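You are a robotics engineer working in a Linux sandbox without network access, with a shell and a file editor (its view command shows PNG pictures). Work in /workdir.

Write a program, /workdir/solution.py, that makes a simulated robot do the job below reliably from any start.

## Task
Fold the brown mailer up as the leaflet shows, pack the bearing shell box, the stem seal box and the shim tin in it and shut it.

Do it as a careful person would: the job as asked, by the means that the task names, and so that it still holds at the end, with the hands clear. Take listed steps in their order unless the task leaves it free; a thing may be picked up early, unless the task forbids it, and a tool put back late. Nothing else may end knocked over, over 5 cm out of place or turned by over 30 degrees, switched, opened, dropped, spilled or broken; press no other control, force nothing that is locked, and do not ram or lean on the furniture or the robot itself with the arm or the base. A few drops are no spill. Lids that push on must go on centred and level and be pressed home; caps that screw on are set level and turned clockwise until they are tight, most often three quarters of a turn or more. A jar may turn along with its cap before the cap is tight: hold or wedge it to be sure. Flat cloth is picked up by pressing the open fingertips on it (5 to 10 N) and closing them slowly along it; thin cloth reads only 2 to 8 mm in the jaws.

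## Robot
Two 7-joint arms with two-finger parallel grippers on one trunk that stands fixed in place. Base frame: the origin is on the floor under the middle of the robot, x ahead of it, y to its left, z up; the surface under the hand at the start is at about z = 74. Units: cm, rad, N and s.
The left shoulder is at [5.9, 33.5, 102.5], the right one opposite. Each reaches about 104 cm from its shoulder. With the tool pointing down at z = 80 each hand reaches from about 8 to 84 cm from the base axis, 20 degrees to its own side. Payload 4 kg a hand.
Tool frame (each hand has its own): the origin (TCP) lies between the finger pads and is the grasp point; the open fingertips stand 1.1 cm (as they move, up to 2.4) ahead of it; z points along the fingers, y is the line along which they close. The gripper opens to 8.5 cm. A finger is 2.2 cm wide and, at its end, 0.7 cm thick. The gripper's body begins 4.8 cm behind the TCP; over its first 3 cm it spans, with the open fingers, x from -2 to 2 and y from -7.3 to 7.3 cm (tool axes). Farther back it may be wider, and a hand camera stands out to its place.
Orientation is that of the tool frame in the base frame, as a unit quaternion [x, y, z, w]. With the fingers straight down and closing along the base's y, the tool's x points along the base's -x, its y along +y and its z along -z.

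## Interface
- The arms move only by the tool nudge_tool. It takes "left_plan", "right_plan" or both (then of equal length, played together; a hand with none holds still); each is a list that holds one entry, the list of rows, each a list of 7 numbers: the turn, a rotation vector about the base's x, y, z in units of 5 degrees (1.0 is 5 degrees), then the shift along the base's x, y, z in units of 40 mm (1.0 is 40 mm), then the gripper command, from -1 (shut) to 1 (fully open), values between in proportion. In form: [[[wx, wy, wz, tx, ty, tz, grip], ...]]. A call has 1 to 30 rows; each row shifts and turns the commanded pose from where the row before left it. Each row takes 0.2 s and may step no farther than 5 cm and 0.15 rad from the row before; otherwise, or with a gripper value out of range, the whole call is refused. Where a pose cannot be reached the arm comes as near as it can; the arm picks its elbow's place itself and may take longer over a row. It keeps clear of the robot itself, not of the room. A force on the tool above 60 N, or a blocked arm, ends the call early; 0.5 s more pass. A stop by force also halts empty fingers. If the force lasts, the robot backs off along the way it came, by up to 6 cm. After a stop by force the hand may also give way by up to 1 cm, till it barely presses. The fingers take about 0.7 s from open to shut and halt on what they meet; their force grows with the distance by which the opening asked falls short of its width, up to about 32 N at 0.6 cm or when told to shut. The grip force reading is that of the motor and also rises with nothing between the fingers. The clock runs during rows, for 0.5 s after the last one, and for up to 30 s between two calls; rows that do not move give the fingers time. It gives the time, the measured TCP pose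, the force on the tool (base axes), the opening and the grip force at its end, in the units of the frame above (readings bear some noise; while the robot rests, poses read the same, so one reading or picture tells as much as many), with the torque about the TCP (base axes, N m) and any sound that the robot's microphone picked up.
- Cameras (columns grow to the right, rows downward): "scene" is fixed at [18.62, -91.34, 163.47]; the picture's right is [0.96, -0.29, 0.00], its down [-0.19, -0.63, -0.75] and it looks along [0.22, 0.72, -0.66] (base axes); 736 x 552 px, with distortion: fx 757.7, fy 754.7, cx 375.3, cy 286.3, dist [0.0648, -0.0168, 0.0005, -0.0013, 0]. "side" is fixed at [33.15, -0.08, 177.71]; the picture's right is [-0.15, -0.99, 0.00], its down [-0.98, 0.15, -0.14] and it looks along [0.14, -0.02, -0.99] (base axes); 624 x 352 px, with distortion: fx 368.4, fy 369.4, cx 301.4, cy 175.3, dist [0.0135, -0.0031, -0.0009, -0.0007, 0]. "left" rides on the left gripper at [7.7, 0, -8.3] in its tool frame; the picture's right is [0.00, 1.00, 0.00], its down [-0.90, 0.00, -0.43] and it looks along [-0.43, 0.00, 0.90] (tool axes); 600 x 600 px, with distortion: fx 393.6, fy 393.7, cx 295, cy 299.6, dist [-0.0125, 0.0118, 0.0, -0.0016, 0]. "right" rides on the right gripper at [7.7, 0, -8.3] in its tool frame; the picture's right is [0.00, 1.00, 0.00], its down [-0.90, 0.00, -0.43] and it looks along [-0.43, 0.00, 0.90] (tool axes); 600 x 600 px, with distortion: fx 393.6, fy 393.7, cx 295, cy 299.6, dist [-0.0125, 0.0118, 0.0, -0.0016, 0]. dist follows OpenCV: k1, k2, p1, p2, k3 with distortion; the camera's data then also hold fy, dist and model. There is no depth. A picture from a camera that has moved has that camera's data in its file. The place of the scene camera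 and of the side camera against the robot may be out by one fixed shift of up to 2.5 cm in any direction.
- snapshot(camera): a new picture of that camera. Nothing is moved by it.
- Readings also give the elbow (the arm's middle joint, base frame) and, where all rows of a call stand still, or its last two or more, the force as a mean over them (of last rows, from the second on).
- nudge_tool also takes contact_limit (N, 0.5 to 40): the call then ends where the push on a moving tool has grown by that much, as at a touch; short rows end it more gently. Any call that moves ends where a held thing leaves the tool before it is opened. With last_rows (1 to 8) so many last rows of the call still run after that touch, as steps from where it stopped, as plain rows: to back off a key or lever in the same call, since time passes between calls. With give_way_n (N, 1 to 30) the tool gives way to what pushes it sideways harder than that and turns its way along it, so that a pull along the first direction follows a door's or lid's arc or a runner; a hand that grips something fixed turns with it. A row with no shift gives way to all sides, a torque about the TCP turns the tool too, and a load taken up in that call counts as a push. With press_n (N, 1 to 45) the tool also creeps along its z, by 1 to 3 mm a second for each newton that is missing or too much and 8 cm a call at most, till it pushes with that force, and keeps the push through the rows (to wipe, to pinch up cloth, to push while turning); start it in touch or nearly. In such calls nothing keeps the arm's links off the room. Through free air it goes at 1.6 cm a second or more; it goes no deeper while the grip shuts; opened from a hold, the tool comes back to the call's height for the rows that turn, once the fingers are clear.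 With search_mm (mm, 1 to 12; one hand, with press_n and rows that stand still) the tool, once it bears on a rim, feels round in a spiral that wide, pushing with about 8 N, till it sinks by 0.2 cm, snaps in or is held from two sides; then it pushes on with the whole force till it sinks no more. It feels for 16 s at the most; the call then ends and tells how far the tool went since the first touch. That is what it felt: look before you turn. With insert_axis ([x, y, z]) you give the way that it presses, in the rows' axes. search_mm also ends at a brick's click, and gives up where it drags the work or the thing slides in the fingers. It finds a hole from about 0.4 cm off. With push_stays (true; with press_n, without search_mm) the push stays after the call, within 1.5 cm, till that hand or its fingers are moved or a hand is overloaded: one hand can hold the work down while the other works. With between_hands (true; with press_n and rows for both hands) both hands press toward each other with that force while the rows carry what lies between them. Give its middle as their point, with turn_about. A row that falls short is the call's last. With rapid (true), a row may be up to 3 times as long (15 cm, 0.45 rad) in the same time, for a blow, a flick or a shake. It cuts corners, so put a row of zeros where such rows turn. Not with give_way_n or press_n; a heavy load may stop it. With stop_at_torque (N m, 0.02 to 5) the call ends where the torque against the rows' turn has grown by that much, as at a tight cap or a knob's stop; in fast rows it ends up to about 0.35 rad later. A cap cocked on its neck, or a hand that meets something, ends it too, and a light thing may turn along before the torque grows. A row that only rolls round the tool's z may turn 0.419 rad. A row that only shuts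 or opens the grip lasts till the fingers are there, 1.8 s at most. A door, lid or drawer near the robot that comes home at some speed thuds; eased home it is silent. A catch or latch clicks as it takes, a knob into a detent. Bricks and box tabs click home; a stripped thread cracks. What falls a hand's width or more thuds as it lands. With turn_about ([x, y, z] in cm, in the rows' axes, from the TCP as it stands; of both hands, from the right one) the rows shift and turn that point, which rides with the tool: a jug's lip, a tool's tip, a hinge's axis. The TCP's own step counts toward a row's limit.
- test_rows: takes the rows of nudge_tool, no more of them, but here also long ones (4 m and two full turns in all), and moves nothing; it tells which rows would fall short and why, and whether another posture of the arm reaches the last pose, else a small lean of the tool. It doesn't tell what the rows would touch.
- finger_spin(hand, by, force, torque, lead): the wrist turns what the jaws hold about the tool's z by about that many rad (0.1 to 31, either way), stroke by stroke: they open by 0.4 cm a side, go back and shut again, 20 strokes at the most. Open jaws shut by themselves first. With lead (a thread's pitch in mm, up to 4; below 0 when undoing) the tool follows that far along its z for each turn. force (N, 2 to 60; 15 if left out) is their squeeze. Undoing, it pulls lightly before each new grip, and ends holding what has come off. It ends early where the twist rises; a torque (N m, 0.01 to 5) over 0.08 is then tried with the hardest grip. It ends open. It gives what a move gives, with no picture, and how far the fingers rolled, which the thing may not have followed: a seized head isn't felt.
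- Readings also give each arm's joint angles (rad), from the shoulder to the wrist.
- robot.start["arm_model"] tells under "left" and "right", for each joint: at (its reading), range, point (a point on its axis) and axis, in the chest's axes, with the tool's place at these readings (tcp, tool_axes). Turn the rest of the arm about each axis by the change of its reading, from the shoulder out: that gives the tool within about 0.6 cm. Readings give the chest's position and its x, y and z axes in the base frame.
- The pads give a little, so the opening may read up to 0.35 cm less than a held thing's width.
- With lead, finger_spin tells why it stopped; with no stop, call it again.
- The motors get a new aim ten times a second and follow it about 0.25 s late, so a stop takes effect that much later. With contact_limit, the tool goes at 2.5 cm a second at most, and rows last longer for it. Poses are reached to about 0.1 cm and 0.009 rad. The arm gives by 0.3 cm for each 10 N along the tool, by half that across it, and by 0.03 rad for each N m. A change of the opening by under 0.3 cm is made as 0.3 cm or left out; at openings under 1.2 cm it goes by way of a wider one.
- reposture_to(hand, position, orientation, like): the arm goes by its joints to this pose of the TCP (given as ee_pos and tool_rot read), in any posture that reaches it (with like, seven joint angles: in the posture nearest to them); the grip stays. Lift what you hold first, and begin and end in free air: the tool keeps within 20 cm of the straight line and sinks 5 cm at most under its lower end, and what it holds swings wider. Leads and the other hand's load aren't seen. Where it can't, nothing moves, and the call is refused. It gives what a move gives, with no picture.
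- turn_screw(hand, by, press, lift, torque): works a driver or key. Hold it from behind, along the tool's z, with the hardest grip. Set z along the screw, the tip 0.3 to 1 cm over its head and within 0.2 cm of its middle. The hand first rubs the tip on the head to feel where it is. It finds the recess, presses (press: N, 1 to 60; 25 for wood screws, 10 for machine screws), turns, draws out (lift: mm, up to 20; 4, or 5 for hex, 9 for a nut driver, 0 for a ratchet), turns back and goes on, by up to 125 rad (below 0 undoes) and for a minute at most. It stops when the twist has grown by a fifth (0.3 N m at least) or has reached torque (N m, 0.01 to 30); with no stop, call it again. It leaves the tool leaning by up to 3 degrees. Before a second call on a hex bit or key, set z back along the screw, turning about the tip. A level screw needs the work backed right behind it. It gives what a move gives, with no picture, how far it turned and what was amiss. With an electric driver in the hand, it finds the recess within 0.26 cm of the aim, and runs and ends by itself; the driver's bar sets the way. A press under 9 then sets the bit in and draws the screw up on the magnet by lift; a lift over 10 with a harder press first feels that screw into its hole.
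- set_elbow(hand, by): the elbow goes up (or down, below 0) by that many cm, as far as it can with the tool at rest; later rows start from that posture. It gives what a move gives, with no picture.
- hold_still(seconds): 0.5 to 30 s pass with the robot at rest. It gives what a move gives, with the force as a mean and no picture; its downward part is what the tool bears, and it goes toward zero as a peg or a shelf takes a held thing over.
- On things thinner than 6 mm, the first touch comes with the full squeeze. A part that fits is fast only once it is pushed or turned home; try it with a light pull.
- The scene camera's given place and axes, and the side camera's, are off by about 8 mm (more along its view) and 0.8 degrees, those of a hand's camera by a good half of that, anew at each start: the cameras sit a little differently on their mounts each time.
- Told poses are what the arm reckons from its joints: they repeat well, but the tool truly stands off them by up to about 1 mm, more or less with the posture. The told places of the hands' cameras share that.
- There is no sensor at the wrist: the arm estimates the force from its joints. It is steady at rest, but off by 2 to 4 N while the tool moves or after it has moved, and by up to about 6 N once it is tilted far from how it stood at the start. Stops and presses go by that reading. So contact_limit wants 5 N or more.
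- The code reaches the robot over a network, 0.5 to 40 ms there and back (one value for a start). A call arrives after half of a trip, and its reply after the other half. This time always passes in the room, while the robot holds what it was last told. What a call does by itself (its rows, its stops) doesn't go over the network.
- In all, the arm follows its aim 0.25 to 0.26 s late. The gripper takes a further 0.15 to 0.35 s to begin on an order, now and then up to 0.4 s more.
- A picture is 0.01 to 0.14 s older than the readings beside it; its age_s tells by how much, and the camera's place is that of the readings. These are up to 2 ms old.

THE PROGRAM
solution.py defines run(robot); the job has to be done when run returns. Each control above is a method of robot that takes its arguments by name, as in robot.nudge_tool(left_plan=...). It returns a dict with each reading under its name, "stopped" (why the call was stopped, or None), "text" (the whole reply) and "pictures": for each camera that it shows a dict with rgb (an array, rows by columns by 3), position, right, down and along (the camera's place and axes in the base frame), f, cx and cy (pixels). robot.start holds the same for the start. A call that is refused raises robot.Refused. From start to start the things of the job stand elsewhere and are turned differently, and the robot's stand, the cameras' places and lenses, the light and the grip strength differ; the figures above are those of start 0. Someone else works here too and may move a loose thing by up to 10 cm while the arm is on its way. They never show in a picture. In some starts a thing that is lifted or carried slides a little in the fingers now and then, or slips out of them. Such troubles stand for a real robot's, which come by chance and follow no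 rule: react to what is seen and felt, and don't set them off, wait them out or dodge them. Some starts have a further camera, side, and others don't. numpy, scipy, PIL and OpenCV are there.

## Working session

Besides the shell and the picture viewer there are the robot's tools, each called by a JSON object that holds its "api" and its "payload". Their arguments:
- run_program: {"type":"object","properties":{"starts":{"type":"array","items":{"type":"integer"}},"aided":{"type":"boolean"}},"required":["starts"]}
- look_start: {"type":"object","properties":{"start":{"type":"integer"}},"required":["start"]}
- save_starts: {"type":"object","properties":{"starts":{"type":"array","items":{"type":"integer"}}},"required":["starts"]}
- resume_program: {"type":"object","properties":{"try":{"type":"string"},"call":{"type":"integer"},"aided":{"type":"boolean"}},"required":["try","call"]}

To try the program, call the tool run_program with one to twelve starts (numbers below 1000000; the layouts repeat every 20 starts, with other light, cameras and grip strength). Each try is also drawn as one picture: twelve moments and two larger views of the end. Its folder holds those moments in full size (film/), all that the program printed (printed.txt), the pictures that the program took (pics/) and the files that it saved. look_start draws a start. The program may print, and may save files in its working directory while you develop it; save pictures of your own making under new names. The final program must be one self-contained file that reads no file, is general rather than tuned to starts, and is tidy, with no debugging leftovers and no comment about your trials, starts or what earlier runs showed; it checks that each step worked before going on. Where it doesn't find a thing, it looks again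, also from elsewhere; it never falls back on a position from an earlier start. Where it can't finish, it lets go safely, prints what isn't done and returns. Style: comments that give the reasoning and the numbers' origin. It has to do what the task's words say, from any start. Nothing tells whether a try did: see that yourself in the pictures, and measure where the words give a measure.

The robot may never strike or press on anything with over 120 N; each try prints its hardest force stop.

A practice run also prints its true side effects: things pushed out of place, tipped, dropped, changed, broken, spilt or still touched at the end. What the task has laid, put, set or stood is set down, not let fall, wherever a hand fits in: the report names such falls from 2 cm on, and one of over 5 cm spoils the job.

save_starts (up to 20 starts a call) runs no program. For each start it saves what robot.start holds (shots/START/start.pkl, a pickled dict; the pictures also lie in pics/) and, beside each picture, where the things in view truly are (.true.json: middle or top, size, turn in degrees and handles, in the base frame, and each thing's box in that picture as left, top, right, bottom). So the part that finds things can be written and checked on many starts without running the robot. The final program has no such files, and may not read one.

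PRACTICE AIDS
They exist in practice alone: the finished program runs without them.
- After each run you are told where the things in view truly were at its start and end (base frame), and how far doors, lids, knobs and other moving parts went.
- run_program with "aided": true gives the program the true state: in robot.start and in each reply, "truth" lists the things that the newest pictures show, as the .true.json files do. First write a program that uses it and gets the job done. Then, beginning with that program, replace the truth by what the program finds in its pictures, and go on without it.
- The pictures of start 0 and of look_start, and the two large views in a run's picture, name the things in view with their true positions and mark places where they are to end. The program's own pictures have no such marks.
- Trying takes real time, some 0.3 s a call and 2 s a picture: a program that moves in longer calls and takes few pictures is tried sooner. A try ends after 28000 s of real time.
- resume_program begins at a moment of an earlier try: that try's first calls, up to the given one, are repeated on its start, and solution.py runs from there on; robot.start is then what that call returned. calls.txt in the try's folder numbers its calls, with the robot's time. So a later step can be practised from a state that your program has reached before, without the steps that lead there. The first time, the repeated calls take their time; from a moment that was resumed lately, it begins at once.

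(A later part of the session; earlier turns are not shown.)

{"api": "run_program", "payload": {"starts": [100,101,102,103,104,105,106,107,108,109], "aided": true}}

```text
start 100: the program ran to its end; ended at 5 s after 4 calls; force stops 0; side effects: none; picture: runs/075_start100/film.png
truly, at the start (base frame, cm): brown mailer middle [40.8, 1.9, 74.1], turned -105.0 degrees; bearing shell box middle [54.2, -35.5, 74.8], turned 176.0 degrees; brown mailer inside top [41.2, 1.8, 74.3], turned -105.0 degrees; stem seal box middle [51.6, 41.5, 74.8], turned 164.0 degrees; shim tin middle [65.1, -21.5, 74.8], turned -136.0 degrees; brown mailer right lid wing middle [56.3, -14.3, 74.1], turned to 0.0 degrees (shut 90.0, open 0.0); brown mailer right back ear middle [46.7, -12.8, 74.1], turned to 0.0 degrees (shut 90.0, open 0.0); brown mailer left outer wall middle [44.3, 15.3, 74.1], turned to 0.0 degrees (shut 90.0, open 0.0); brown mailer left wall top middle [45.2, 18.9, 74.1], turned to 0.0 degrees (shut 90.0, open 0.0); brown mailer left inner wall middle [46.1, 22.5, 74.1], turned to 0.0 degrees (shut 90.0, open 0.0); brown mailer left front ear middle [34.8, 16.6, 74.1], turned to -0.0 degrees (shut 90.0, open 0.0); brown mailer right wall top middle [36.4, -15.1, 74.1], turned to 0.0 degrees (shut 90.0, open 0.0); brown mailer right outer wall middle [37.3, -11.4, 74.1], turned to 0.0 degrees (shut 90.0, open 0.0); brown mailer right inner wall middle [35.4, -18.7, 74.1], turned to 0.0 degrees (shut 90.0, open 0.0); brown mailer left back ear middle [53.2, 11.9, 74.1], turned to 0.0 degrees (shut 90.0, open 0.0); brown mailer lid middle [59.2, -2.9, 74.1], turned to -0.0 degrees (shut 90.0, open 0.0)
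truly, at the end (base frame, cm): brown mailer middle [40.8, 1.9, 74.1], turned -105.0 degrees; bearing shell box middle [54.2, -35.5, 74.8], turned 176.0 degrees; brown mailer inside top [41.2, 1.8, 74.3], turned -105.0 degrees; stem seal box middle [51.6, 41.5, 74.8], turned 164.0 degrees; shim tin middle [65.1, -21.5, 74.8], turned -136.0 degrees; brown mailer right inner wall middle [35.4, -18.7, 74.1], turned to 0.0 degrees (shut 90.0, open 0.0); brown mailer left front ear middle [34.8, 16.6, 74.1], turned to -0.0 degrees (shut 90.0, open 0.0); brown mailer right wall top middle [36.4, -15.1, 74.1], turned to 0.0 degrees (shut 90.0, open 0.0); brown mailer left wall top middle [45.2, 18.9, 74.1], turned to 0.0 degrees (shut 90.0, open 0.0); brown mailer left inner wall middle [46.1, 22.5, 74.1], turned to 0.0 degrees (shut 90.0, open 0.0); brown mailer right outer wall middle [37.3, -11.4, 74.1], turned to 0.0 degrees (shut 90.0, open 0.0); brown mailer left outer wall middle [44.3, 15.3, 74.1], turned to 0.0 degrees (shut 90.0, open 0.0); brown mailer right back ear middle [46.7, -12.8, 74.1], turned to 0.0 degrees (shut 90.0, open 0.0); brown mailer right front ear middle [28.4, -8.1, 74.1], turned to -0.0 degrees (shut 90.0, open 0.0); brown mailer front wall middle [31.5, 4.3, 74.1], turned to 0.0 degrees (shut 90.0, open 0.0); brown mailer left back ear middle [53.2, 11.9, 74.1], turned to 0.0 degrees (shut 90.0, open 0.0)
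truly, parts that move: brown mailer right lid wing turns from 90 (shut) to 0 (open) degrees: 0 at the start, 0 to 0 on the way, 0 at the end; brown mailer right back ear turns from 90 (shut) to 0 (open) degrees: 0 at the start, 0 to 0 on the way, 0 at the end; brown mailer left outer wall turns from 90 (shut) to 0 (open) degrees: 0 at the start, 0 to 0 on the way, 0 at the end; brown mailer left wall top turns from 90 (shut) to 0 (open) degrees: 0 at the start, 0 to 0 on the way, 0 at the end; brown mailer left inner wall turns from 90 (shut) to 0 (open) degrees: 0 at the start, 0 to 0 on the way, 0 at the end; brown mailer left front ear turns from 90 (shut) to 0 (open) degrees: -0 at the start, -0 to -0 on the way, -0 at the end; brown mailer right wall top turns from 90 (shut) to 0 (open) degrees: 0 at the start, 0 to 0 on the way, 0 at the end; brown mailer right outer wall turns from 90 (shut) to 0 (open) degrees: 0 at the start, 0 to 0 on the way, 0 at the end

start 101: the program ran to its end; ended at 5 s after 4 calls; force stops 0; side effects: none; picture: runs/075_start101/film.png
truly, at the start (base frame, cm): brown mailer middle [55.2, -7.3, 74.1], turned -87.0 degrees; bearing shell box middle [67.4, -33.8, 74.8], turned -107.0 degrees; brown mailer inside top [55.6, -7.3, 74.3], turned -87.0 degrees; stem seal box middle [85.7, 18.1, 74.8], turned -107.0 degrees; shim tin middle [55.0, -38.8, 74.8], turned -100.0 degrees; brown mailer left inner wall middle [54.1, 14.0, 74.1], turned to 0.0 degrees (shut 90.0, open 0.0); brown mailer left wall top middle [54.3, 10.3, 74.1], turned to 0.0 degrees (shut 90.0, open 0.0); brown mailer left outer wall middle [54.5, 6.5, 74.1], turned to 0.0 degrees (shut 90.0, open 0.0); brown mailer left front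 ear middle [45.1, 5.0, 74.1], turned to -0.0 degrees (shut 90.0, open 0.0); brown mailer left back ear middle [64.0, 5.9, 74.1], turned to 0.0 degrees (shut 90.0, open 0.0); brown mailer right inner wall middle [56.3, -28.6, 74.1], turned to 0.0 degrees (shut 90.0, open 0.0); brown mailer right wall top middle [56.1, -24.9, 74.1], turned to 0.0 degrees (shut 90.0, open 0.0); brown mailer right front ear middle [46.4, -20.5, 74.1], turned to -0.0 degrees (shut 90.0, open 0.0); brown mailer right outer wall middle [55.9, -21.1, 74.1], turned to 0.0 degrees (shut 90.0, open 0.0); brown mailer left lid wing middle [73.6, 5.5, 74.1], turned to 0.0 degrees (shut 90.0, open 0.0); brown mailer front wall middle [45.6, -7.8, 74.1], turned to 0.0 degrees (shut 90.0, open 0.0)
truly, at the end (base frame, cm): brown mailer middle [55.2, -7.3, 74.1], turned -87.0 degrees; bearing shell box middle [67.4, -33.8, 74.8], turned -107.0 degrees; brown mailer inside top [55.6, -7.3, 74.3], turned -87.0 degrees; stem seal box middle [85.7, 18.1, 74.8], turned -107.0 degrees; shim tin middle [55.0, -38.8, 74.8], turned -100.0 degrees; brown mailer right front ear middle [46.4, -20.5, 74.1], turned to -0.0 degrees (shut 90.0, open 0.0); brown mailer front wall middle [45.6, -7.8, 74.1], turned to 0.0 degrees (shut 90.0, open 0.0); brown mailer left front ear middle [45.1, 5.0, 74.1], turned to -0.0 degrees (shut 90.0, open 0.0); brown mailer left inner wall middle [54.1, 14.0, 74.1], turned to 0.0 degrees (shut 90.0, open 0.0); brown mailer right outer wall middle [55.9, -21.1, 74.1], turned to 0.0 degrees (shut 90.0, open 0.0); brown mailer right wall top middle [56.1, -24.9, 74.1], turned to 0.0 degrees (shut 90.0, open 0.0); brown mailer right inner wall middle [56.3, -28.6, 74.1], turned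 to 0.0 degrees (shut 90.0, open 0.0); brown mailer left wall top middle [54.3, 10.3, 74.1], turned to 0.0 degrees (shut 90.0, open 0.0); brown mailer left outer wall middle [54.5, 6.5, 74.1], turned to 0.0 degrees (shut 90.0, open 0.0); brown mailer right back ear middle [65.3, -19.5, 74.1], turned to 0.0 degrees (shut 90.0, open 0.0); brown mailer left back ear middle [64.0, 5.9, 74.1], turned to 0.0 degrees (shut 90.0, open 0.0)
truly, parts that move: brown mailer left inner wall turns from 90 (shut) to 0 (open) degrees: 0 at the start, 0 to 0 on the way, 0 at the end; brown mailer left wall top turns from 90 (shut) to 0 (open) degrees: 0 at the start, 0 to 0 on the way, 0 at the end; brown mailer left outer wall turns from 90 (shut) to 0 (open) degrees: 0 at the start, 0 to 0 on the way, 0 at the end; brown mailer left front ear turns from 90 (shut) to 0 (open) degrees: -0 at the start, -0 to -0 on the way, -0 at the end; brown mailer left back ear turns from 90 (shut) to 0 (open) degrees: 0 at the start, 0 to 0 on the way, 0 at the end; brown mailer right inner wall turns from 90 (shut) to 0 (open) degrees: 0 at the start, 0 to 0 on the way, 0 at the end; brown mailer right wall top turns from 90 (shut) to 0 (open) degrees: 0 at the start, 0 to 0 on the way, 0 at the end; brown mailer right front ear turns from 90 (shut) to 0 (open) degrees: -0 at the start, -0 to -0 on the way, -0 at the end

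start 102: the program ran to its end; ended at 19 s after 4 calls; force stops 0; side effects: none; picture: runs/075_start102/film.png
truly, at the start (base frame, cm): brown mailer middle [49.2, -10.5, 74.1], turned -81.0 degrees; bearing shell box middle [50.4, -41.5, 74.8], turned 157.0 degrees; brown mailer inside top [49.6, -10.4, 74.3], turned -81.0 degrees; stem seal box middle [68.1, 28.2, 74.8], turned -54.0 degrees; shim tin middle [65.2, -44.8, 74.8], turned -134.0 degrees; brown mailer right inner wall middle [52.3, -31.5, 74.1], turned to 0.0 degrees (shut 90.0, open 0.0); brown mailer left back ear middle [56.6, 3.6, 74.1], turned to 0.0 degrees (shut 90.0, open 0.0); brown mailer left wall top middle [46.5, 6.9, 74.1], turned to 0.0 degrees (shut 90.0, open 0.0); brown mailer left inner wall middle [46.0, 10.6, 74.1], turned to 0.0 degrees (shut 90.0, open 0.0); brown mailer left outer wall middle [47.1, 3.2, 74.1], turned to 0.0 degrees (shut 90.0, open 0.0); brown mailer right wall top middle [51.8, -27.9, 74.1], turned to 0.0 degrees (shut 90.0, open 0.0); brown mailer left lid wing middle [66.3, 4.0, 74.1], turned to 0.0 degrees (shut 90.0, open 0.0); brown mailer right outer wall middle [51.2, -24.1, 74.1], turned to 0.0 degrees (shut 90.0, open 0.0); brown mailer right front ear middle [41.7, -24.5, 74.1], turned to -0.0 degrees (shut 90.0, open 0.0); brown mailer left front ear middle [37.9, 0.7, 74.1], turned to -0.0 degrees (shut 90.0, open 0.0); brown mailer back wall middle [58.7, -9.0, 74.1], turned to -0.0 degrees (shut 90.0, open 0.0)
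truly, at the end (base frame, cm): brown mailer middle [49.2, -10.5, 74.1], turned -81.0 degrees; bearing shell box middle [50.4, -41.5, 74.8], turned 157.0 degrees; brown mailer inside top [49.6, -10.4, 74.3], turned -81.0 degrees; stem seal box middle [68.1, 28.2, 74.8], turned -54.0 degrees; shim tin middle [65.2, -44.8, 74.8], turned -134.0 degrees; brown mailer right front ear middle [41.7, -24.5, 74.1], turned to -0.0 degrees (shut 90.0, open 0.0); brown mailer front wall middle [39.7, -11.9, 74.1], turned to 0.0 degrees (shut 90.0, open 0.0); brown mailer left inner wall middle [46.0, 10.6, 74.1], turned to 0.0 degrees (shut 90.0, open 0.0); brown mailer right outer wall middle [51.2, -24.1, 74.1], turned to 0.0 degrees (shut 90.0, open 0.0); brown mailer right wall top middle [51.8, -27.9, 74.1], turned to 0.0 degrees (shut 90.0, open 0.0); brown mailer left wall top middle [46.5, 6.9, 74.1], turned to 0.0 degrees (shut 90.0, open 0.0); brown mailer right inner wall middle [52.3, -31.5, 74.1], turned to 0.0 degrees (shut 90.0, open 0.0); brown mailer left front ear middle [37.9, 0.7, 74.1], turned to -0.0 degrees (shut 90.0, open 0.0); brown mailer left outer wall middle [47.1, 3.2, 74.1], turned to 0.0 degrees (shut 90.0, open 0.0); brown mailer right back ear middle [60.4, -21.7, 74.1], turned to 0.0 degrees (shut 90.0, open 0.0); brown mailer back wall middle [58.7, -9.0, 74.1], turned to -0.0 degrees (shut 90.0, open 0.0)
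truly, parts that move: brown mailer right inner wall turns from 90 (shut) to 0 (open) degrees: 0 at the start, 0 to 0 on the way, 0 at the end; brown mailer left back ear turns from 90 (shut) to 0 (open) degrees: 0 at the start, 0 to 0 on the way, 0 at the end; brown mailer left wall top turns from 90 (shut) to 0 (open) degrees: 0 at the start, 0 to 0 on the way, 0 at the end; brown mailer left inner wall turns from 90 (shut) to 0 (open) degrees: 0 at the start, 0 to 0 on the way, 0 at the end; brown mailer left outer wall turns from 90 (shut) to 0 (open) degrees: 0 at the start, 0 to 0 on the way, 0 at the end; brown mailer right wall top turns from 90 (shut) to 0 (open) degrees: 0 at the start, 0 to 0 on the way, 0 at the end; brown mailer left lid wing turns from 90 (shut) to 0 (open) degrees: 0 at the start, 0 to 0 on the way, 0 at the end; brown mailer right outer wall turns from 90 (shut) to 0 (open) degrees: 0 at the start, 0 to 0 on the way, 0 at the end

start 103: the program ran to its end; ended at 4 s after 4 calls; force stops 0; side effects: none; picture: runs/075_start103/film.png
truly, at the start (base frame, cm): brown mailer middle [37.4, 1.9, 74.1], turned -110.0 degrees; bearing shell box middle [55.0, -23.7, 74.8], turned 11.0 degrees; brown mailer inside top [37.8, 1.7, 74.3], turned -110.0 degrees; stem seal box middle [64.7, 39.5, 74.8], turned -2.0 degrees; shim tin middle [42.4, -31.3, 74.8], turned -121.0 degrees; brown mailer left back ear middle [50.7, 10.6, 74.1], turned to 0.0 degrees (shut 90.0, open 0.0); brown mailer left wall top middle [43.4, 18.4, 74.1], turned to 0.0 degrees (shut 90.0, open 0.0); brown mailer left inner wall middle [44.7, 21.9, 74.1], turned to 0.0 degrees (shut 90.0, open 0.0); brown mailer left outer wall middle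 [42.1, 14.8, 74.1], turned to 0.0 degrees (shut 90.0, open 0.0); brown mailer left lid wing middle [59.4, 6.4, 74.1], turned to 0.0 degrees (shut 90.0, open 0.0); brown mailer right lid wing middle [51.3, -15.7, 74.1], turned to 0.0 degrees (shut 90.0, open 0.0); brown mailer right back ear middle [41.9, -13.4, 74.1], turned to 0.0 degrees (shut 90.0, open 0.0); brown mailer back wall middle [46.5, -1.4, 74.1], turned to -0.0 degrees (shut 90.0, open 0.0); brown mailer left front ear middle [32.9, 17.1, 74.1], turned to -0.0 degrees (shut 90.0, open 0.0); brown mailer lid middle [55.3, -4.7, 74.1], turned to -0.0 degrees (shut 90.0, open 0.0); brown mailer tuck flap middle [63.8, -7.8, 74.1], turned to -0.0 degrees (shut 90.0, open 0.0)
truly, at the end (base frame, cm): brown mailer middle [37.4, 1.9, 74.1], turned -110.0 degrees; bearing shell box middle [55.0, -23.7, 74.8], turned 11.0 degrees; brown mailer inside top [37.8, 1.7, 74.3], turned -110.0 degrees; stem seal box middle [64.7, 39.5, 74.8], turned -2.0 degrees; shim tin middle [42.4, -31.3, 74.8], turned -121.0 degrees; brown mailer left front ear middle [32.9, 17.1, 74.1], turned to -0.0 degrees (shut 90.0, open 0.0); brown mailer right inner wall middle [30.1, -18.1, 74.1], turned to 0.0 degrees (shut 90.0, open 0.0); brown mailer left wall top middle [43.4, 18.4, 74.1], turned to 0.0 degrees (shut 90.0, open 0.0); brown mailer left inner wall middle [44.7, 21.9, 74.1], turned to 0.0 degrees (shut 90.0, open 0.0); brown mailer right wall top middle [31.4, -14.6, 74.1], turned to 0.0 degrees (shut 90.0, open 0.0); brown mailer left outer wall middle [42.1, 14.8, 74.1], turned to 0.0 degrees (shut 90.0, open 0.0); brown mailer right back ear middle [41.9, -13.4, 74.1], turned to 0.0 degrees (shut 90.0, open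 0.0); brown mailer right outer wall middle [32.7, -11.1, 74.1], turned to 0.0 degrees (shut 90.0, open 0.0); brown mailer right lid wing middle [51.3, -15.7, 74.1], turned to 0.0 degrees (shut 90.0, open 0.0); brown mailer left back ear middle [50.7, 10.6, 74.1], turned to 0.0 degrees (shut 90.0, open 0.0); brown mailer front wall middle [28.4, 5.2, 74.1], turned to 0.0 degrees (shut 90.0, open 0.0)
truly, parts that move: brown mailer left back ear turns from 90 (shut) to 0 (open) degrees: 0 at the start, 0 to 0 on the way, 0 at the end; brown mailer left wall top turns from 90 (shut) to 0 (open) degrees: 0 at the start, 0 to 0 on the way, 0 at the end; brown mailer left inner wall turns from 90 (shut) to 0 (open) degrees: 0 at the start, 0 to 0 on the way, 0 at the end; brown mailer left outer wall turns from 90 (shut) to 0 (open) degrees: 0 at the start, 0 to 0 on the way, 0 at the end; brown mailer left lid wing turns from 90 (shut) to 0 (open) degrees: 0 at the start, 0 to 0 on the way, 0 at the end; brown mailer right lid wing turns from 90 (shut) to 0 (open) degrees: 0 at the start, 0 to 0 on the way, 0 at the end; brown mailer right back ear turns from 90 (shut) to 0 (open) degrees: 0 at the start, 0 to 0 on the way, 0 at the end; brown mailer back wall turns from 90 (shut) to 0 (open) degrees: -0 at the start, -0 to -0 on the way, -0 at the end

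start 104: the program ran to its end; ended at 20 s after 4 calls; force stops 0; side effects: none; picture: runs/075_start104/film.png
truly, at the start (base frame, cm): brown mailer middle [52.8, -15.3, 74.1], turned -69.0 degrees; bearing shell box middle [54.2, -48.3, 74.8], turned 100.0 degrees; brown mailer inside top [53.2, -15.1, 74.3], turned -69.0 degrees; stem seal box middle [67.7, 14.1, 74.8], turned 71.0 degrees; shim tin middle [47.3, -36.9, 74.8], turned 134.0 degrees; brown mailer right front ear middle [48.6, -30.6, 74.1], turned to -0.0 degrees (shut 90.0, open 0.0); brown mailer right inner wall middle [60.5, -35.1, 74.1], turned to 0.0 degrees (shut 90.0, open 0.0); brown mailer right wall top middle [59.1, -31.7, 74.1], turned to 0.0 degrees (shut 90.0, open 0.0); brown mailer right outer wall middle [57.8, -28.1, 74.1], turned to 0.0 degrees (shut 90.0, open 0.0); brown mailer left back ear middle [57.0, 0.1, 74.1], turned to 0.0 degrees (shut 90.0, open 0.0); brown mailer left inner wall middle [45.1, 4.6, 74.1], turned to 0.0 degrees (shut 90.0, open 0.0); brown mailer left wall top middle [46.4, 1.1, 74.1], turned to 0.0 degrees (shut 90.0, open 0.0); brown mailer left outer wall middle [47.8, -2.4, 74.1], turned to 0.0 degrees (shut 90.0, open 0.0); brown mailer left lid wing middle [66.3, 2.6, 74.1], turned to 0.0 degrees (shut 90.0, open 0.0); brown mailer front wall middle [43.9, -18.7, 74.1], turned to 0.0 degrees (shut 90.0, open 0.0); brown mailer right back ear middle [66.2, -23.7, 74.1], turned to 0.0 degrees (shut 90.0, open 0.0)
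truly, at the end (base frame, cm): brown mailer middle [52.8, -15.3, 74.1], turned -69.0 degrees; bearing shell box middle [54.2, -48.3, 74.8], turned 100.0 degrees; brown mailer inside top [53.2, -15.1, 74.3], turned -69.0 degrees; stem seal box middle [67.7, 14.1, 74.8], turned 71.0 degrees; shim tin middle [47.3, -36.9, 74.8], turned 134.0 degrees; brown mailer front wall middle [43.9, -18.7, 74.1], turned to 0.0 degrees (shut 90.0, open 0.0); brown mailer right front ear middle [48.6, -30.6, 74.1], turned to -0.0 degrees (shut 90.0, open 0.0); brown mailer left front ear middle [39.3, -6.8, 74.1], turned to -0.0 degrees (shut 90.0, open 0.0); brown mailer left inner wall middle [45.1, 4.6, 74.1], turned to 0.0 degrees (shut 90.0, open 0.0); brown mailer right outer wall middle [57.8, -28.1, 74.1], turned to 0.0 degrees (shut 90.0, open 0.0); brown mailer left outer wall middle [47.8, -2.4, 74.1], turned to 0.0 degrees (shut 90.0, open 0.0); brown mailer left wall top middle [46.4, 1.1, 74.1], turned to 0.0 degrees (shut 90.0, open 0.0); brown mailer right wall top middle [59.1, -31.7, 74.1], turned to 0.0 degrees (shut 90.0, open 0.0); brown mailer back wall middle [61.8, -11.8, 74.1], turned to -0.0 degrees (shut 90.0, open 0.0); brown mailer right inner wall middle [60.5, -35.1, 74.1], turned to 0.0 degrees (shut 90.0, open 0.0); brown mailer right back ear middle [66.2, -23.7, 74.1], turned to 0.0 degrees (shut 90.0, open 0.0)
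truly, parts that move: brown mailer right front ear turns from 90 (shut) to 0 (open) degrees: -0 at the start, -0 to -0 on the way, -0 at the end; brown mailer right inner wall turns from 90 (shut) to 0 (open) degrees: 0 at the start, 0 to 0 on the way, 0 at the end; brown mailer right wall top turns from 90 (shut) to 0 (open) degrees: 0 at the start, 0 to 0 on the way, 0 at the end; brown mailer right outer wall turns from 90 (shut) to 0 (open) degrees: 0 at the start, 0 to 0 on the way, 0 at the end; brown mailer left back ear turns from 90 (shut) to 0 (open) degrees: 0 at the start, 0 to 0 on the way, 0 at the end; brown mailer left inner wall turns from 90 (shut) to 0 (open) degrees: 0 at the start, 0 to 0 on the way, 0 at the end; brown mailer left wall top turns from 90 (shut) to 0 (open) degrees: 0 at the start, 0 to 0 on the way, 0 at the end; brown mailer left outer wall turns from 90 (shut) to 0 (open) degrees: 0 at the start, 0 to 0 on the way, 0 at the end

start 105: the program ran to its end; ended at 6 s after 4 calls; force stops 0; side effects: none; picture: runs/075_start105/film.png
truly, at the start (base frame, cm): brown mailer middle [55.2, -2.6, 74.1], turned -99.0 degrees; bearing shell box middle [61.4, -41.8, 74.8], turned -100.0 degrees; brown mailer inside top [55.6, -2.6, 74.3], turned -99.0 degrees; stem seal box middle [66.6, 36.7, 74.8], turned -152.0 degrees; shim tin middle [64.7, -53.0, 74.8], turned 44.0 degrees; brown mailer right inner wall middle [52.0, -23.7, 74.1], turned to 0.0 degrees (shut 90.0, open 0.0); brown mailer right wall top middle [52.6, -20.0, 74.1], turned to 0.0 degrees (shut 90.0, open 0.0); brown mailer right outer wall middle [53.2, -16.2, 74.1], turned to 0.0 degrees (shut 90.0, open 0.0); brown mailer right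 back ear middle [62.7, -16.6, 74.1], turned to 0.0 degrees (shut 90.0, open 0.0); brown mailer right front ear middle [43.9, -13.8, 74.1], turned to -0.0 degrees (shut 90.0, open 0.0); brown mailer left front ear middle [47.8, 11.4, 74.1], turned to -0.0 degrees (shut 90.0, open 0.0); brown mailer right lid wing middle [72.3, -17.1, 74.1], turned to 0.0 degrees (shut 90.0, open 0.0); brown mailer front wall middle [45.8, -1.1, 74.1], turned to 0.0 degrees (shut 90.0, open 0.0); brown mailer left outer wall middle [57.3, 11.1, 74.1], turned to 0.0 degrees (shut 90.0, open 0.0); brown mailer left wall top middle [57.9, 14.8, 74.1], turned to 0.0 degrees (shut 90.0, open 0.0); brown mailer left inner wall middle [58.4, 18.5, 74.1], turned to 0.0 degrees (shut 90.0, open 0.0)
truly, at the end (base frame, cm): brown mailer middle [55.2, -2.6, 74.1], turned -99.0 degrees; bearing shell box middle [61.4, -41.8, 74.8], turned -100.0 degrees; brown mailer inside top [55.6, -2.6, 74.3], turned -99.0 degrees; stem seal box middle [66.6, 36.7, 74.8], turned -152.0 degrees; shim tin middle [64.7, -53.0, 74.8], turned 44.0 degrees; brown mailer right front ear middle [43.9, -13.8, 74.1], turned to -0.0 degrees (shut 90.0, open 0.0); brown mailer left front ear middle [47.8, 11.4, 74.1], turned to -0.0 degrees (shut 90.0, open 0.0); brown mailer right inner wall middle [52.0, -23.7, 74.1], turned to 0.0 degrees (shut 90.0, open 0.0); brown mailer right wall top middle [52.6, -20.0, 74.1], turned to 0.0 degrees (shut 90.0, open 0.0); brown mailer right outer wall middle [53.2, -16.2, 74.1], turned to 0.0 degrees (shut 90.0, open 0.0); brown mailer left inner wall middle [58.4, 18.5, 74.1], turned to 0.0 degrees (shut 90.0, open 0.0); brown mailer left wall top middle [57.9, 14.8, 74.1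], turned to 0.0 degrees (shut 90.0, open 0.0); brown mailer front wall middle [45.8, -1.1, 74.1], turned to 0.0 degrees (shut 90.0, open 0.0); brown mailer left outer wall middle [57.3, 11.1, 74.1], turned to 0.0 degrees (shut 90.0, open 0.0); brown mailer right back ear middle [62.7, -16.6, 74.1], turned to 0.0 degrees (shut 90.0, open 0.0); brown mailer left back ear middle [66.5, 8.6, 74.1], turned to 0.0 degrees (shut 90.0, open 0.0)
truly, parts that move: brown mailer right inner wall turns from 90 (shut) to 0 (open) degrees: 0 at the start, 0 to 0 on the way, 0 at the end; brown mailer right wall top turns from 90 (shut) to 0 (open) degrees: 0 at the start, 0 to 0 on the way, 0 at the end; brown mailer right outer wall turns from 90 (shut) to 0 (open) degrees: 0 at the start, 0 to 0 on the way, 0 at the end; brown mailer right back ear turns from 90 (shut) to 0 (open) degrees: 0 at the start, 0 to 0 on the way, 0 at the end; brown mailer right front ear turns from 90 (shut) to 0 (open) degrees: -0 at the start, -0 to -0 on the way, -0 at the end; brown mailer left front ear turns from 90 (shut) to 0 (open) degrees: -0 at the start, -0 to -0 on the way, -0 at the end; brown mailer right lid wing turns from 90 (shut) to 0 (open) degrees: 0 at the start, 0 to 0 on the way, 0 at the end; brown mailer front wall turns from 90 (shut) to 0 (open) degrees: 0 at the start, 0 to 0 on the way, 0 at the end

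start 106: the program ran to its end; ended at 5 s after 4 calls; force stops 0; side effects: none; picture: runs/075_start106/film.png
truly, at the start (base frame, cm): brown mailer middle [55.9, 2.5, 74.1], turned -82.0 degrees; bearing shell box middle [64.4, -29.8, 74.8], turned -10.0 degrees; brown mailer inside top [56.3, 2.6, 74.3], turned -82.0 degrees; stem seal box middle [64.0, 29.7, 74.8], turned -70.0 degrees; shim tin middle [53.5, -29.2, 74.8], turned -25.0 degrees; brown mailer left wall top middle [53.4, 19.9, 74.1], turned to 0.0 degrees (shut 90.0, open 0.0); brown mailer left inner wall middle [52.8, 23.6, 74.1], turned to 0.0 degrees (shut 90.0, open 0.0); brown mailer left outer wall middle [53.9, 16.2, 74.1], turned to 0.0 degrees (shut 90.0, open 0.0); brown mailer left front ear middle [44.7, 13.8, 74.1], turned to -0.0 degrees (shut 90.0, open 0.0); brown mailer left back ear middle [63.4, 16.5, 74.1], turned to 0.0 degrees (shut 90.0, open 0.0); brown mailer right inner wall middle [58.9, -18.6, 74.1], turned to 0.0 degrees (shut 90.0, open 0.0); brown mailer right front ear middle [48.3, -11.5, 74.1], turned to -0.0 degrees (shut 90.0, open 0.0); brown mailer right wall top middle [58.4, -14.9, 74.1], turned to 0.0 degrees (shut 90.0, open 0.0); brown mailer front wall middle [46.4, 1.1, 74.1], turned to 0.0 degrees (shut 90.0, open 0.0); brown mailer right outer wall middle [57.9, -11.2, 74.1], turned to 0.0 degrees (shut 90.0, open 0.0); brown mailer back wall middle [65.4, 3.9, 74.1], turned to -0.0 degrees (shut 90.0, open 0.0)
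truly, at the end (base frame, cm): brown mailer middle [55.9, 2.5, 74.1], turned -82.0 degrees; bearing shell box middle [64.4, -29.8, 74.8], turned -10.0 degrees; brown mailer inside top [56.3, 2.6, 74.3], turned -82.0 degrees; stem seal box middle [64.0, 29.7, 74.8], turned -70.0 degrees; shim tin middle [53.5, -29.2, 74.8], turned -25.0 degrees; brown mailer left front ear middle [44.7, 13.8, 74.1], turned to -0.0 degrees (shut 90.0, open 0.0); brown mailer right front ear middle [48.3, -11.5, 74.1], turned to -0.0 degrees (shut 90.0, open 0.0); brown mailer left inner wall middle [52.8, 23.6, 74.1], turned to 0.0 degrees (shut 90.0, open 0.0); brown mailer left wall top middle [53.4, 19.9, 74.1], turned to 0.0 degrees (shut 90.0, open 0.0); brown mailer left outer wall middle [53.9, 16.2, 74.1], turned to 0.0 degrees (shut 90.0, open 0.0); brown mailer right inner wall middle [58.9, -18.6, 74.1], turned to 0.0 degrees (shut 90.0, open 0.0); brown mailer front wall middle [46.4, 1.1, 74.1], turned to 0.0 degrees (shut 90.0, open 0.0); brown mailer right wall top middle [58.4, -14.9, 74.1], turned to 0.0 degrees (shut 90.0, open 0.0); brown mailer right outer wall middle [57.9, -11.2, 74.1], turned to 0.0 degrees (shut 90.0, open 0.0); brown mailer left back ear middle [63.4, 16.5, 74.1], turned to 0.0 degrees (shut 90.0, open 0.0)
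truly, parts that move: brown mailer left wall top turns from 90 (shut) to 0 (open) degrees: 0 at the start, 0 to 0 on the way, 0 at the end; brown mailer left inner wall turns from 90 (shut) to 0 (open) degrees: 0 at the start, 0 to 0 on the way, 0 at the end; brown mailer left outer wall turns from 90 (shut) to 0 (open) degrees: 0 at the start, 0 to 0 on the way, 0 at the end; brown mailer left front ear turns from 90 (shut) to 0 (open) degrees: -0 at the start, -0 to -0 on the way, -0 at the end; brown mailer left back ear turns from 90 (shut) to 0 (open) degrees: 0 at the start, 0 to 0 on the way, 0 at the end; brown mailer right inner wall turns from 90 (shut) to 0 (open) degrees: 0 at the start, 0 to 0 on the way, 0 at the end; brown mailer right front ear turns from 90 (shut) to 0 (open) degrees: -0 at the start, -0 to -0 on the way, -0 at the end; brown mailer right wall top turns from 90 (shut) to 0 (open) degrees: 0 at the start, 0 to 0 on the way, 0 at the end

start 107: the program ran to its end; ended at 4 s after 4 calls; force stops 0; side effects: none; picture: runs/075_start107/film.png
truly, at the start (base frame, cm): brown mailer middle [46.7, 0.1, 74.1], turned -76.0 degrees; bearing shell box middle [42.5, -25.7, 74.8], turned -50.0 degrees; brown mailer inside top [47.1, 0.2, 74.3], turned -76.0 degrees; stem seal box middle [49.0, 31.6, 74.8], turned 85.0 degrees; shim tin middle [61.2, -24.1, 74.8], turned -19.0 degrees; brown mailer right inner wall middle [51.8, -20.6, 74.1], turned to 0.0 degrees (shut 90.0, open 0.0); brown mailer left back ear middle [52.8, 14.8, 74.1], turned to 0.0 degrees (shut 90.0, open 0.0); brown mailer left inner wall middle [41.5, 20.8, 74.1], turned to 0.0 degrees (shut 90.0, open 0.0); brown mailer left wall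 top middle [42.4, 17.2, 74.1], turned to 0.0 degrees (shut 90.0, open 0.0); brown mailer right wall top middle [50.9, -17.0, 74.1], turned to 0.0 degrees (shut 90.0, open 0.0); brown mailer left outer wall middle [43.3, 13.5, 74.1], turned to 0.0 degrees (shut 90.0, open 0.0); brown mailer right outer wall middle [50.0, -13.3, 74.1], turned to 0.0 degrees (shut 90.0, open 0.0); brown mailer left lid wing middle [62.4, 16.1, 74.1], turned to 0.0 degrees (shut 90.0, open 0.0); brown mailer right front ear middle [40.5, -14.6, 74.1], turned to -0.0 degrees (shut 90.0, open 0.0); brown mailer right back ear middle [58.9, -10.0, 74.1], turned to 0.0 degrees (shut 90.0, open 0.0); brown mailer left front ear middle [34.4, 10.2, 74.1], turned to -0.0 degrees (shut 90.0, open 0.0)
truly, at the end (base frame, cm): brown mailer middle [46.7, 0.1, 74.1], turned -76.0 degrees; bearing shell box middle [42.5, -25.7, 74.8], turned -50.0 degrees; brown mailer inside top [47.1, 0.2, 74.3], turned -76.0 degrees; stem seal box middle [49.0, 31.6, 74.8], turned 85.0 degrees; shim tin middle [61.2, -24.1, 74.8], turned -19.0 degrees; brown mailer left inner wall middle [41.5, 20.8, 74.1], turned to 0.0 degrees (shut 90.0, open 0.0); brown mailer left wall top middle [42.4, 17.2, 74.1], turned to 0.0 degrees (shut 90.0, open 0.0); brown mailer right front ear middle [40.5, -14.6, 74.1], turned to -0.0 degrees (shut 90.0, open 0.0); brown mailer left outer wall middle [43.3, 13.5, 74.1], turned to 0.0 degrees (shut 90.0, open 0.0); brown mailer left front ear middle [34.4, 10.2, 74.1], turned to -0.0 degrees (shut 90.0, open 0.0); brown mailer right wall top middle [50.9, -17.0, 74.1], turned to 0.0 degrees (shut 90.0, open 0.0); brown mailer right inner wall middle [51.8, -20.6, 74.1], turned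 to 0.0 degrees (shut 90.0, open 0.0); brown mailer right outer wall middle [50.0, -13.3, 74.1], turned to 0.0 degrees (shut 90.0, open 0.0); brown mailer left back ear middle [52.8, 14.8, 74.1], turned to 0.0 degrees (shut 90.0, open 0.0); brown mailer front wall middle [37.4, -2.2, 74.1], turned to 0.0 degrees (shut 90.0, open 0.0); brown mailer right back ear middle [58.9, -10.0, 74.1], turned to 0.0 degrees (shut 90.0, open 0.0)
truly, parts that move: brown mailer right inner wall turns from 90 (shut) to 0 (open) degrees: 0 at the start, 0 to 0 on the way, 0 at the end; brown mailer left back ear turns from 90 (shut) to 0 (open) degrees: 0 at the start, 0 to 0 on the way, 0 at the end; brown mailer left inner wall turns from 90 (shut) to 0 (open) degrees: 0 at the start, 0 to 0 on the way, 0 at the end; brown mailer left wall top turns from 90 (shut) to 0 (open) degrees: 0 at the start, 0 to 0 on the way, 0 at the end; brown mailer right wall top turns from 90 (shut) to 0 (open) degrees: 0 at the start, 0 to 0 on the way, 0 at the end; brown mailer left outer wall turns from 90 (shut) to 0 (open) degrees: 0 at the start, 0 to 0 on the way, 0 at the end; brown mailer right outer wall turns from 90 (shut) to 0 (open) degrees: 0 at the start, 0 to 0 on the way, 0 at the end; brown mailer left lid wing turns from 90 (shut) to 0 (open) degrees: 0 at the start, 0 to 0 on the way, 0 at the end

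start 108: the program ran to its end; ended at 5 s after 4 calls; force stops 0; side effects: none; picture: runs/075_start108/film.png
truly, at the start (base frame, cm): brown mailer middle [49.3, 3.4, 74.1], turned -88.0 degrees; bearing shell box middle [43.7, -29.4, 74.8], turned -174.0 degrees; brown mailer inside top [49.7, 3.4, 74.3], turned -88.0 degrees; stem seal box middle [58.2, 35.8, 74.8], turned 175.0 degrees; shim tin middle [72.9, -16.8, 74.8], turned -79.0 degrees; brown mailer left inner wall middle [48.6, 24.7, 74.1], turned to 0.0 degrees (shut 90.0, open 0.0); brown mailer left wall top middle [48.7, 21.0, 74.1], turned to 0.0 degrees (shut 90.0, open 0.0); brown mailer left outer wall middle [48.8, 17.2, 74.1], turned to -0.0 degrees (shut 90.0, open 0.0); brown mailer left back ear middle [58.3, 16.4, 74.1], turned to 0.0 degrees (shut 90.0, open 0.0); brown mailer left front ear middle [39.4, 15.8, 74.1], turned to -0.0 degrees (shut 90.0, open 0.0); brown mailer right inner wall middle [50.0, -17.9, 74.2], turned to 0.0 degrees (shut 90.0, open 0.0); brown mailer right wall top middle [49.8, -14.2, 74.2], turned to 0.0 degrees (shut 90.0, open 0.0); brown mailer right front ear middle [40.2, -9.7, 74.2], turned to -0.0 degrees (shut 90.0, open 0.0); brown mailer right outer wall middle [49.7, -10.4, 74.1], turned to -0.0 degrees (shut 90.0, open 0.0); brown mailer left lid wing middle [68.0, 15.8, 74.1], turned to 0.0 degrees (shut 90.0, open 0.0); brown mailer back wall middle [58.9, 3.7, 74.1], turned to 0.0 degrees (shut 90.0, open 0.0)
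truly, at the end (base frame, cm): brown mailer middle [49.3, 3.4, 74.1], turned -88.0 degrees; bearing shell box middle [43.7, -29.4, 74.8], turned -174.0 degrees; brown mailer inside top [49.7, 3.4, 74.3], turned -88.0 degrees; stem seal box middle [58.2, 35.8, 74.8], turned 175.0 degrees; shim tin middle [72.9, -16.8, 74.8], turned -79.0 degrees; brown mailer left front ear middle [39.4, 15.8, 74.1], turned to -0.0 degrees (shut 90.0, open 0.0); brown mailer left wall top middle [48.7, 21.0, 74.1], turned to 0.0 degrees (shut 90.0, open 0.0); brown mailer left inner wall middle [48.6, 24.7, 74.1], turned to 0.0 degrees (shut 90.0, open 0.0); brown mailer right front ear middle [40.2, -9.7, 74.2], turned to -0.0 degrees (shut 90.0, open 0.0); brown mailer left outer wall middle [48.8, 17.2, 74.1], turned to -0.0 degrees (shut 90.0, open 0.0); brown mailer right inner wall middle [50.0, -17.9, 74.2], turned to 0.0 degrees (shut 90.0, open 0.0); brown mailer right wall top middle [49.8, -14.2, 74.2], turned to 0.0 degrees (shut 90.0, open 0.0); brown mailer right outer wall middle [49.7, -10.4, 74.1], turned to -0.0 degrees (shut 90.0, open 0.0); brown mailer front wall middle [39.7, 3.1, 74.2], turned to 0.0 degrees (shut 90.0, open 0.0); brown mailer left back ear middle [58.3, 16.4, 74.1], turned to 0.0 degrees (shut 90.0, open 0.0); brown mailer right back ear middle [59.2, -9.1, 74.1], turned to 0.0 degrees (shut 90.0, open 0.0)
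truly, parts that move: brown mailer left inner wall turns from 90 (shut) to 0 (open) degrees: 0 at the start, 0 to 0 on the way, 0 at the end; brown mailer left wall top turns from 90 (shut) to 0 (open) degrees: 0 at the start, 0 to 0 on the way, 0 at the end; brown mailer left outer wall turns from 90 (shut) to 0 (open) degrees: -0 at the start, -0 to -0 on the way, -0 at the end; brown mailer left back ear turns from 90 (shut) to 0 (open) degrees: 0 at the start, 0 to 0 on the way, 0 at the end; brown mailer left front ear turns from 90 (shut) to 0 (open) degrees: -0 at the start, -0 to -0 on the way, -0 at the end; brown mailer right inner wall turns from 90 (shut) to 0 (open) degrees: 0 at the start, 0 to 0 on the way, 0 at the end; brown mailer right wall top turns from 90 (shut) to 0 (open) degrees: 0 at the start, 0 to 0 on the way, 0 at the end; brown mailer right front ear turns from 90 (shut) to 0 (open) degrees: -0 at the start, -0 to -0 on the way, -0 at the end

start 109: the program ran to its end; ended at 5 s after 4 calls; force stops 0; side effects: none; picture: runs/075_start109/film.png
truly, at the start (base frame, cm): brown mailer middle [46.7, 0.3, 74.1], turned -75.0 degrees; bearing shell box middle [58.8, -29.0, 74.8], turned 77.0 degrees; brown mailer inside top [47.1, 0.4, 74.3], turned -75.0 degrees; stem seal box middle [71.8, 31.5, 74.8], turned 83.0 degrees; shim tin middle [65.6, -18.5, 74.8], turned 151.0 degrees; brown mailer left back ear middle [52.5, 15.1, 74.1], turned to 0.0 degrees (shut 90.0, open 0.0); brown mailer left outer wall middle [43.1, 13.6, 74.1], turned to 0.0 degrees (shut 90.0, open 0.0); brown mailer left lid wing middle [62.1, 16.7, 74.1], turned to 0.0 degrees (shut 90.0, open 0.0); brown mailer left wall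 top middle [42.1, 17.3, 74.1], turned to 0.0 degrees (shut 90.0, open 0.0); brown mailer back wall middle [56.0, 2.9, 74.1], turned to -0.0 degrees (shut 90.0, open 0.0); brown mailer left inner wall middle [41.2, 20.9, 74.1], turned to 0.0 degrees (shut 90.0, open 0.0); brown mailer lid middle [65.1, 5.3, 74.1], turned to -0.0 degrees (shut 90.0, open 0.0); brown mailer left front ear middle [34.3, 10.2, 74.1], turned to -0.0 degrees (shut 90.0, open 0.0); brown mailer right inner wall middle [52.3, -20.2, 74.1], turned to 0.0 degrees (shut 90.0, open 0.0); brown mailer right wall top middle [51.4, -16.6, 74.1], turned to 0.0 degrees (shut 90.0, open 0.0); brown mailer right outer wall middle [50.4, -13.0, 74.1], turned to 0.0 degrees (shut 90.0, open 0.0)
truly, at the end (base frame, cm): brown mailer middle [46.7, 0.3, 74.1], turned -75.0 degrees; bearing shell box middle [58.8, -29.0, 74.8], turned 77.0 degrees; brown mailer inside top [47.1, 0.4, 74.3], turned -75.0 degrees; stem seal box middle [71.8, 31.5, 74.8], turned 83.0 degrees; shim tin middle [65.6, -18.5, 74.8], turned 151.0 degrees; brown mailer left inner wall middle [41.2, 20.9, 74.1], turned to 0.0 degrees (shut 90.0, open 0.0); brown mailer left wall top middle [42.1, 17.3, 74.1], turned to 0.0 degrees (shut 90.0, open 0.0); brown mailer right front ear middle [41.0, -14.5, 74.1], turned to -0.0 degrees (shut 90.0, open 0.0); brown mailer left outer wall middle [43.1, 13.6, 74.1], turned to 0.0 degrees (shut 90.0, open 0.0); brown mailer left front ear middle [34.3, 10.2, 74.1], turned to -0.0 degrees (shut 90.0, open 0.0); brown mailer right wall top middle [51.4, -16.6, 74.1], turned to 0.0 degrees (shut 90.0, open 0.0); brown mailer right inner wall middle [52.3, -20.2, 74.1], turned to 0.0 degrees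 (shut 90.0, open 0.0); brown mailer right outer wall middle [50.4, -13.0, 74.1], turned to 0.0 degrees (shut 90.0, open 0.0); brown mailer left back ear middle [52.5, 15.1, 74.1], turned to 0.0 degrees (shut 90.0, open 0.0); brown mailer front wall middle [37.5, -2.2, 74.1], turned to 0.0 degrees (shut 90.0, open 0.0); brown mailer right back ear middle [59.2, -9.5, 74.1], turned to 0.0 degrees (shut 90.0, open 0.0)
truly, parts that move: brown mailer left back ear turns from 90 (shut) to 0 (open) degrees: 0 at the start, 0 to 0 on the way, 0 at the end; brown mailer left outer wall turns from 90 (shut) to 0 (open) degrees: 0 at the start, 0 to 0 on the way, 0 at the end; brown mailer left lid wing turns from 90 (shut) to 0 (open) degrees: 0 at the start, 0 to 0 on the way, 0 at the end; brown mailer left wall top turns from 90 (shut) to 0 (open) degrees: 0 at the start, 0 to 0 on the way, 0 at the end; brown mailer back wall turns from 90 (shut) to 0 (open) degrees: -0 at the start, -0 to -0 on the way, -0 at the end; brown mailer left inner wall turns from 90 (shut) to 0 (open) degrees: 0 at the start, 0 to 0 on the way, 0 at the end; brown mailer lid turns from 90 (shut) to 0 (open) degrees: -0 at the start, -0 to -0 on the way, -0 at the end; brown mailer left front ear turns from 90 (shut) to 0 (open) degrees: -0 at the start, -0 to -0 on the way, -0 at the end
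```

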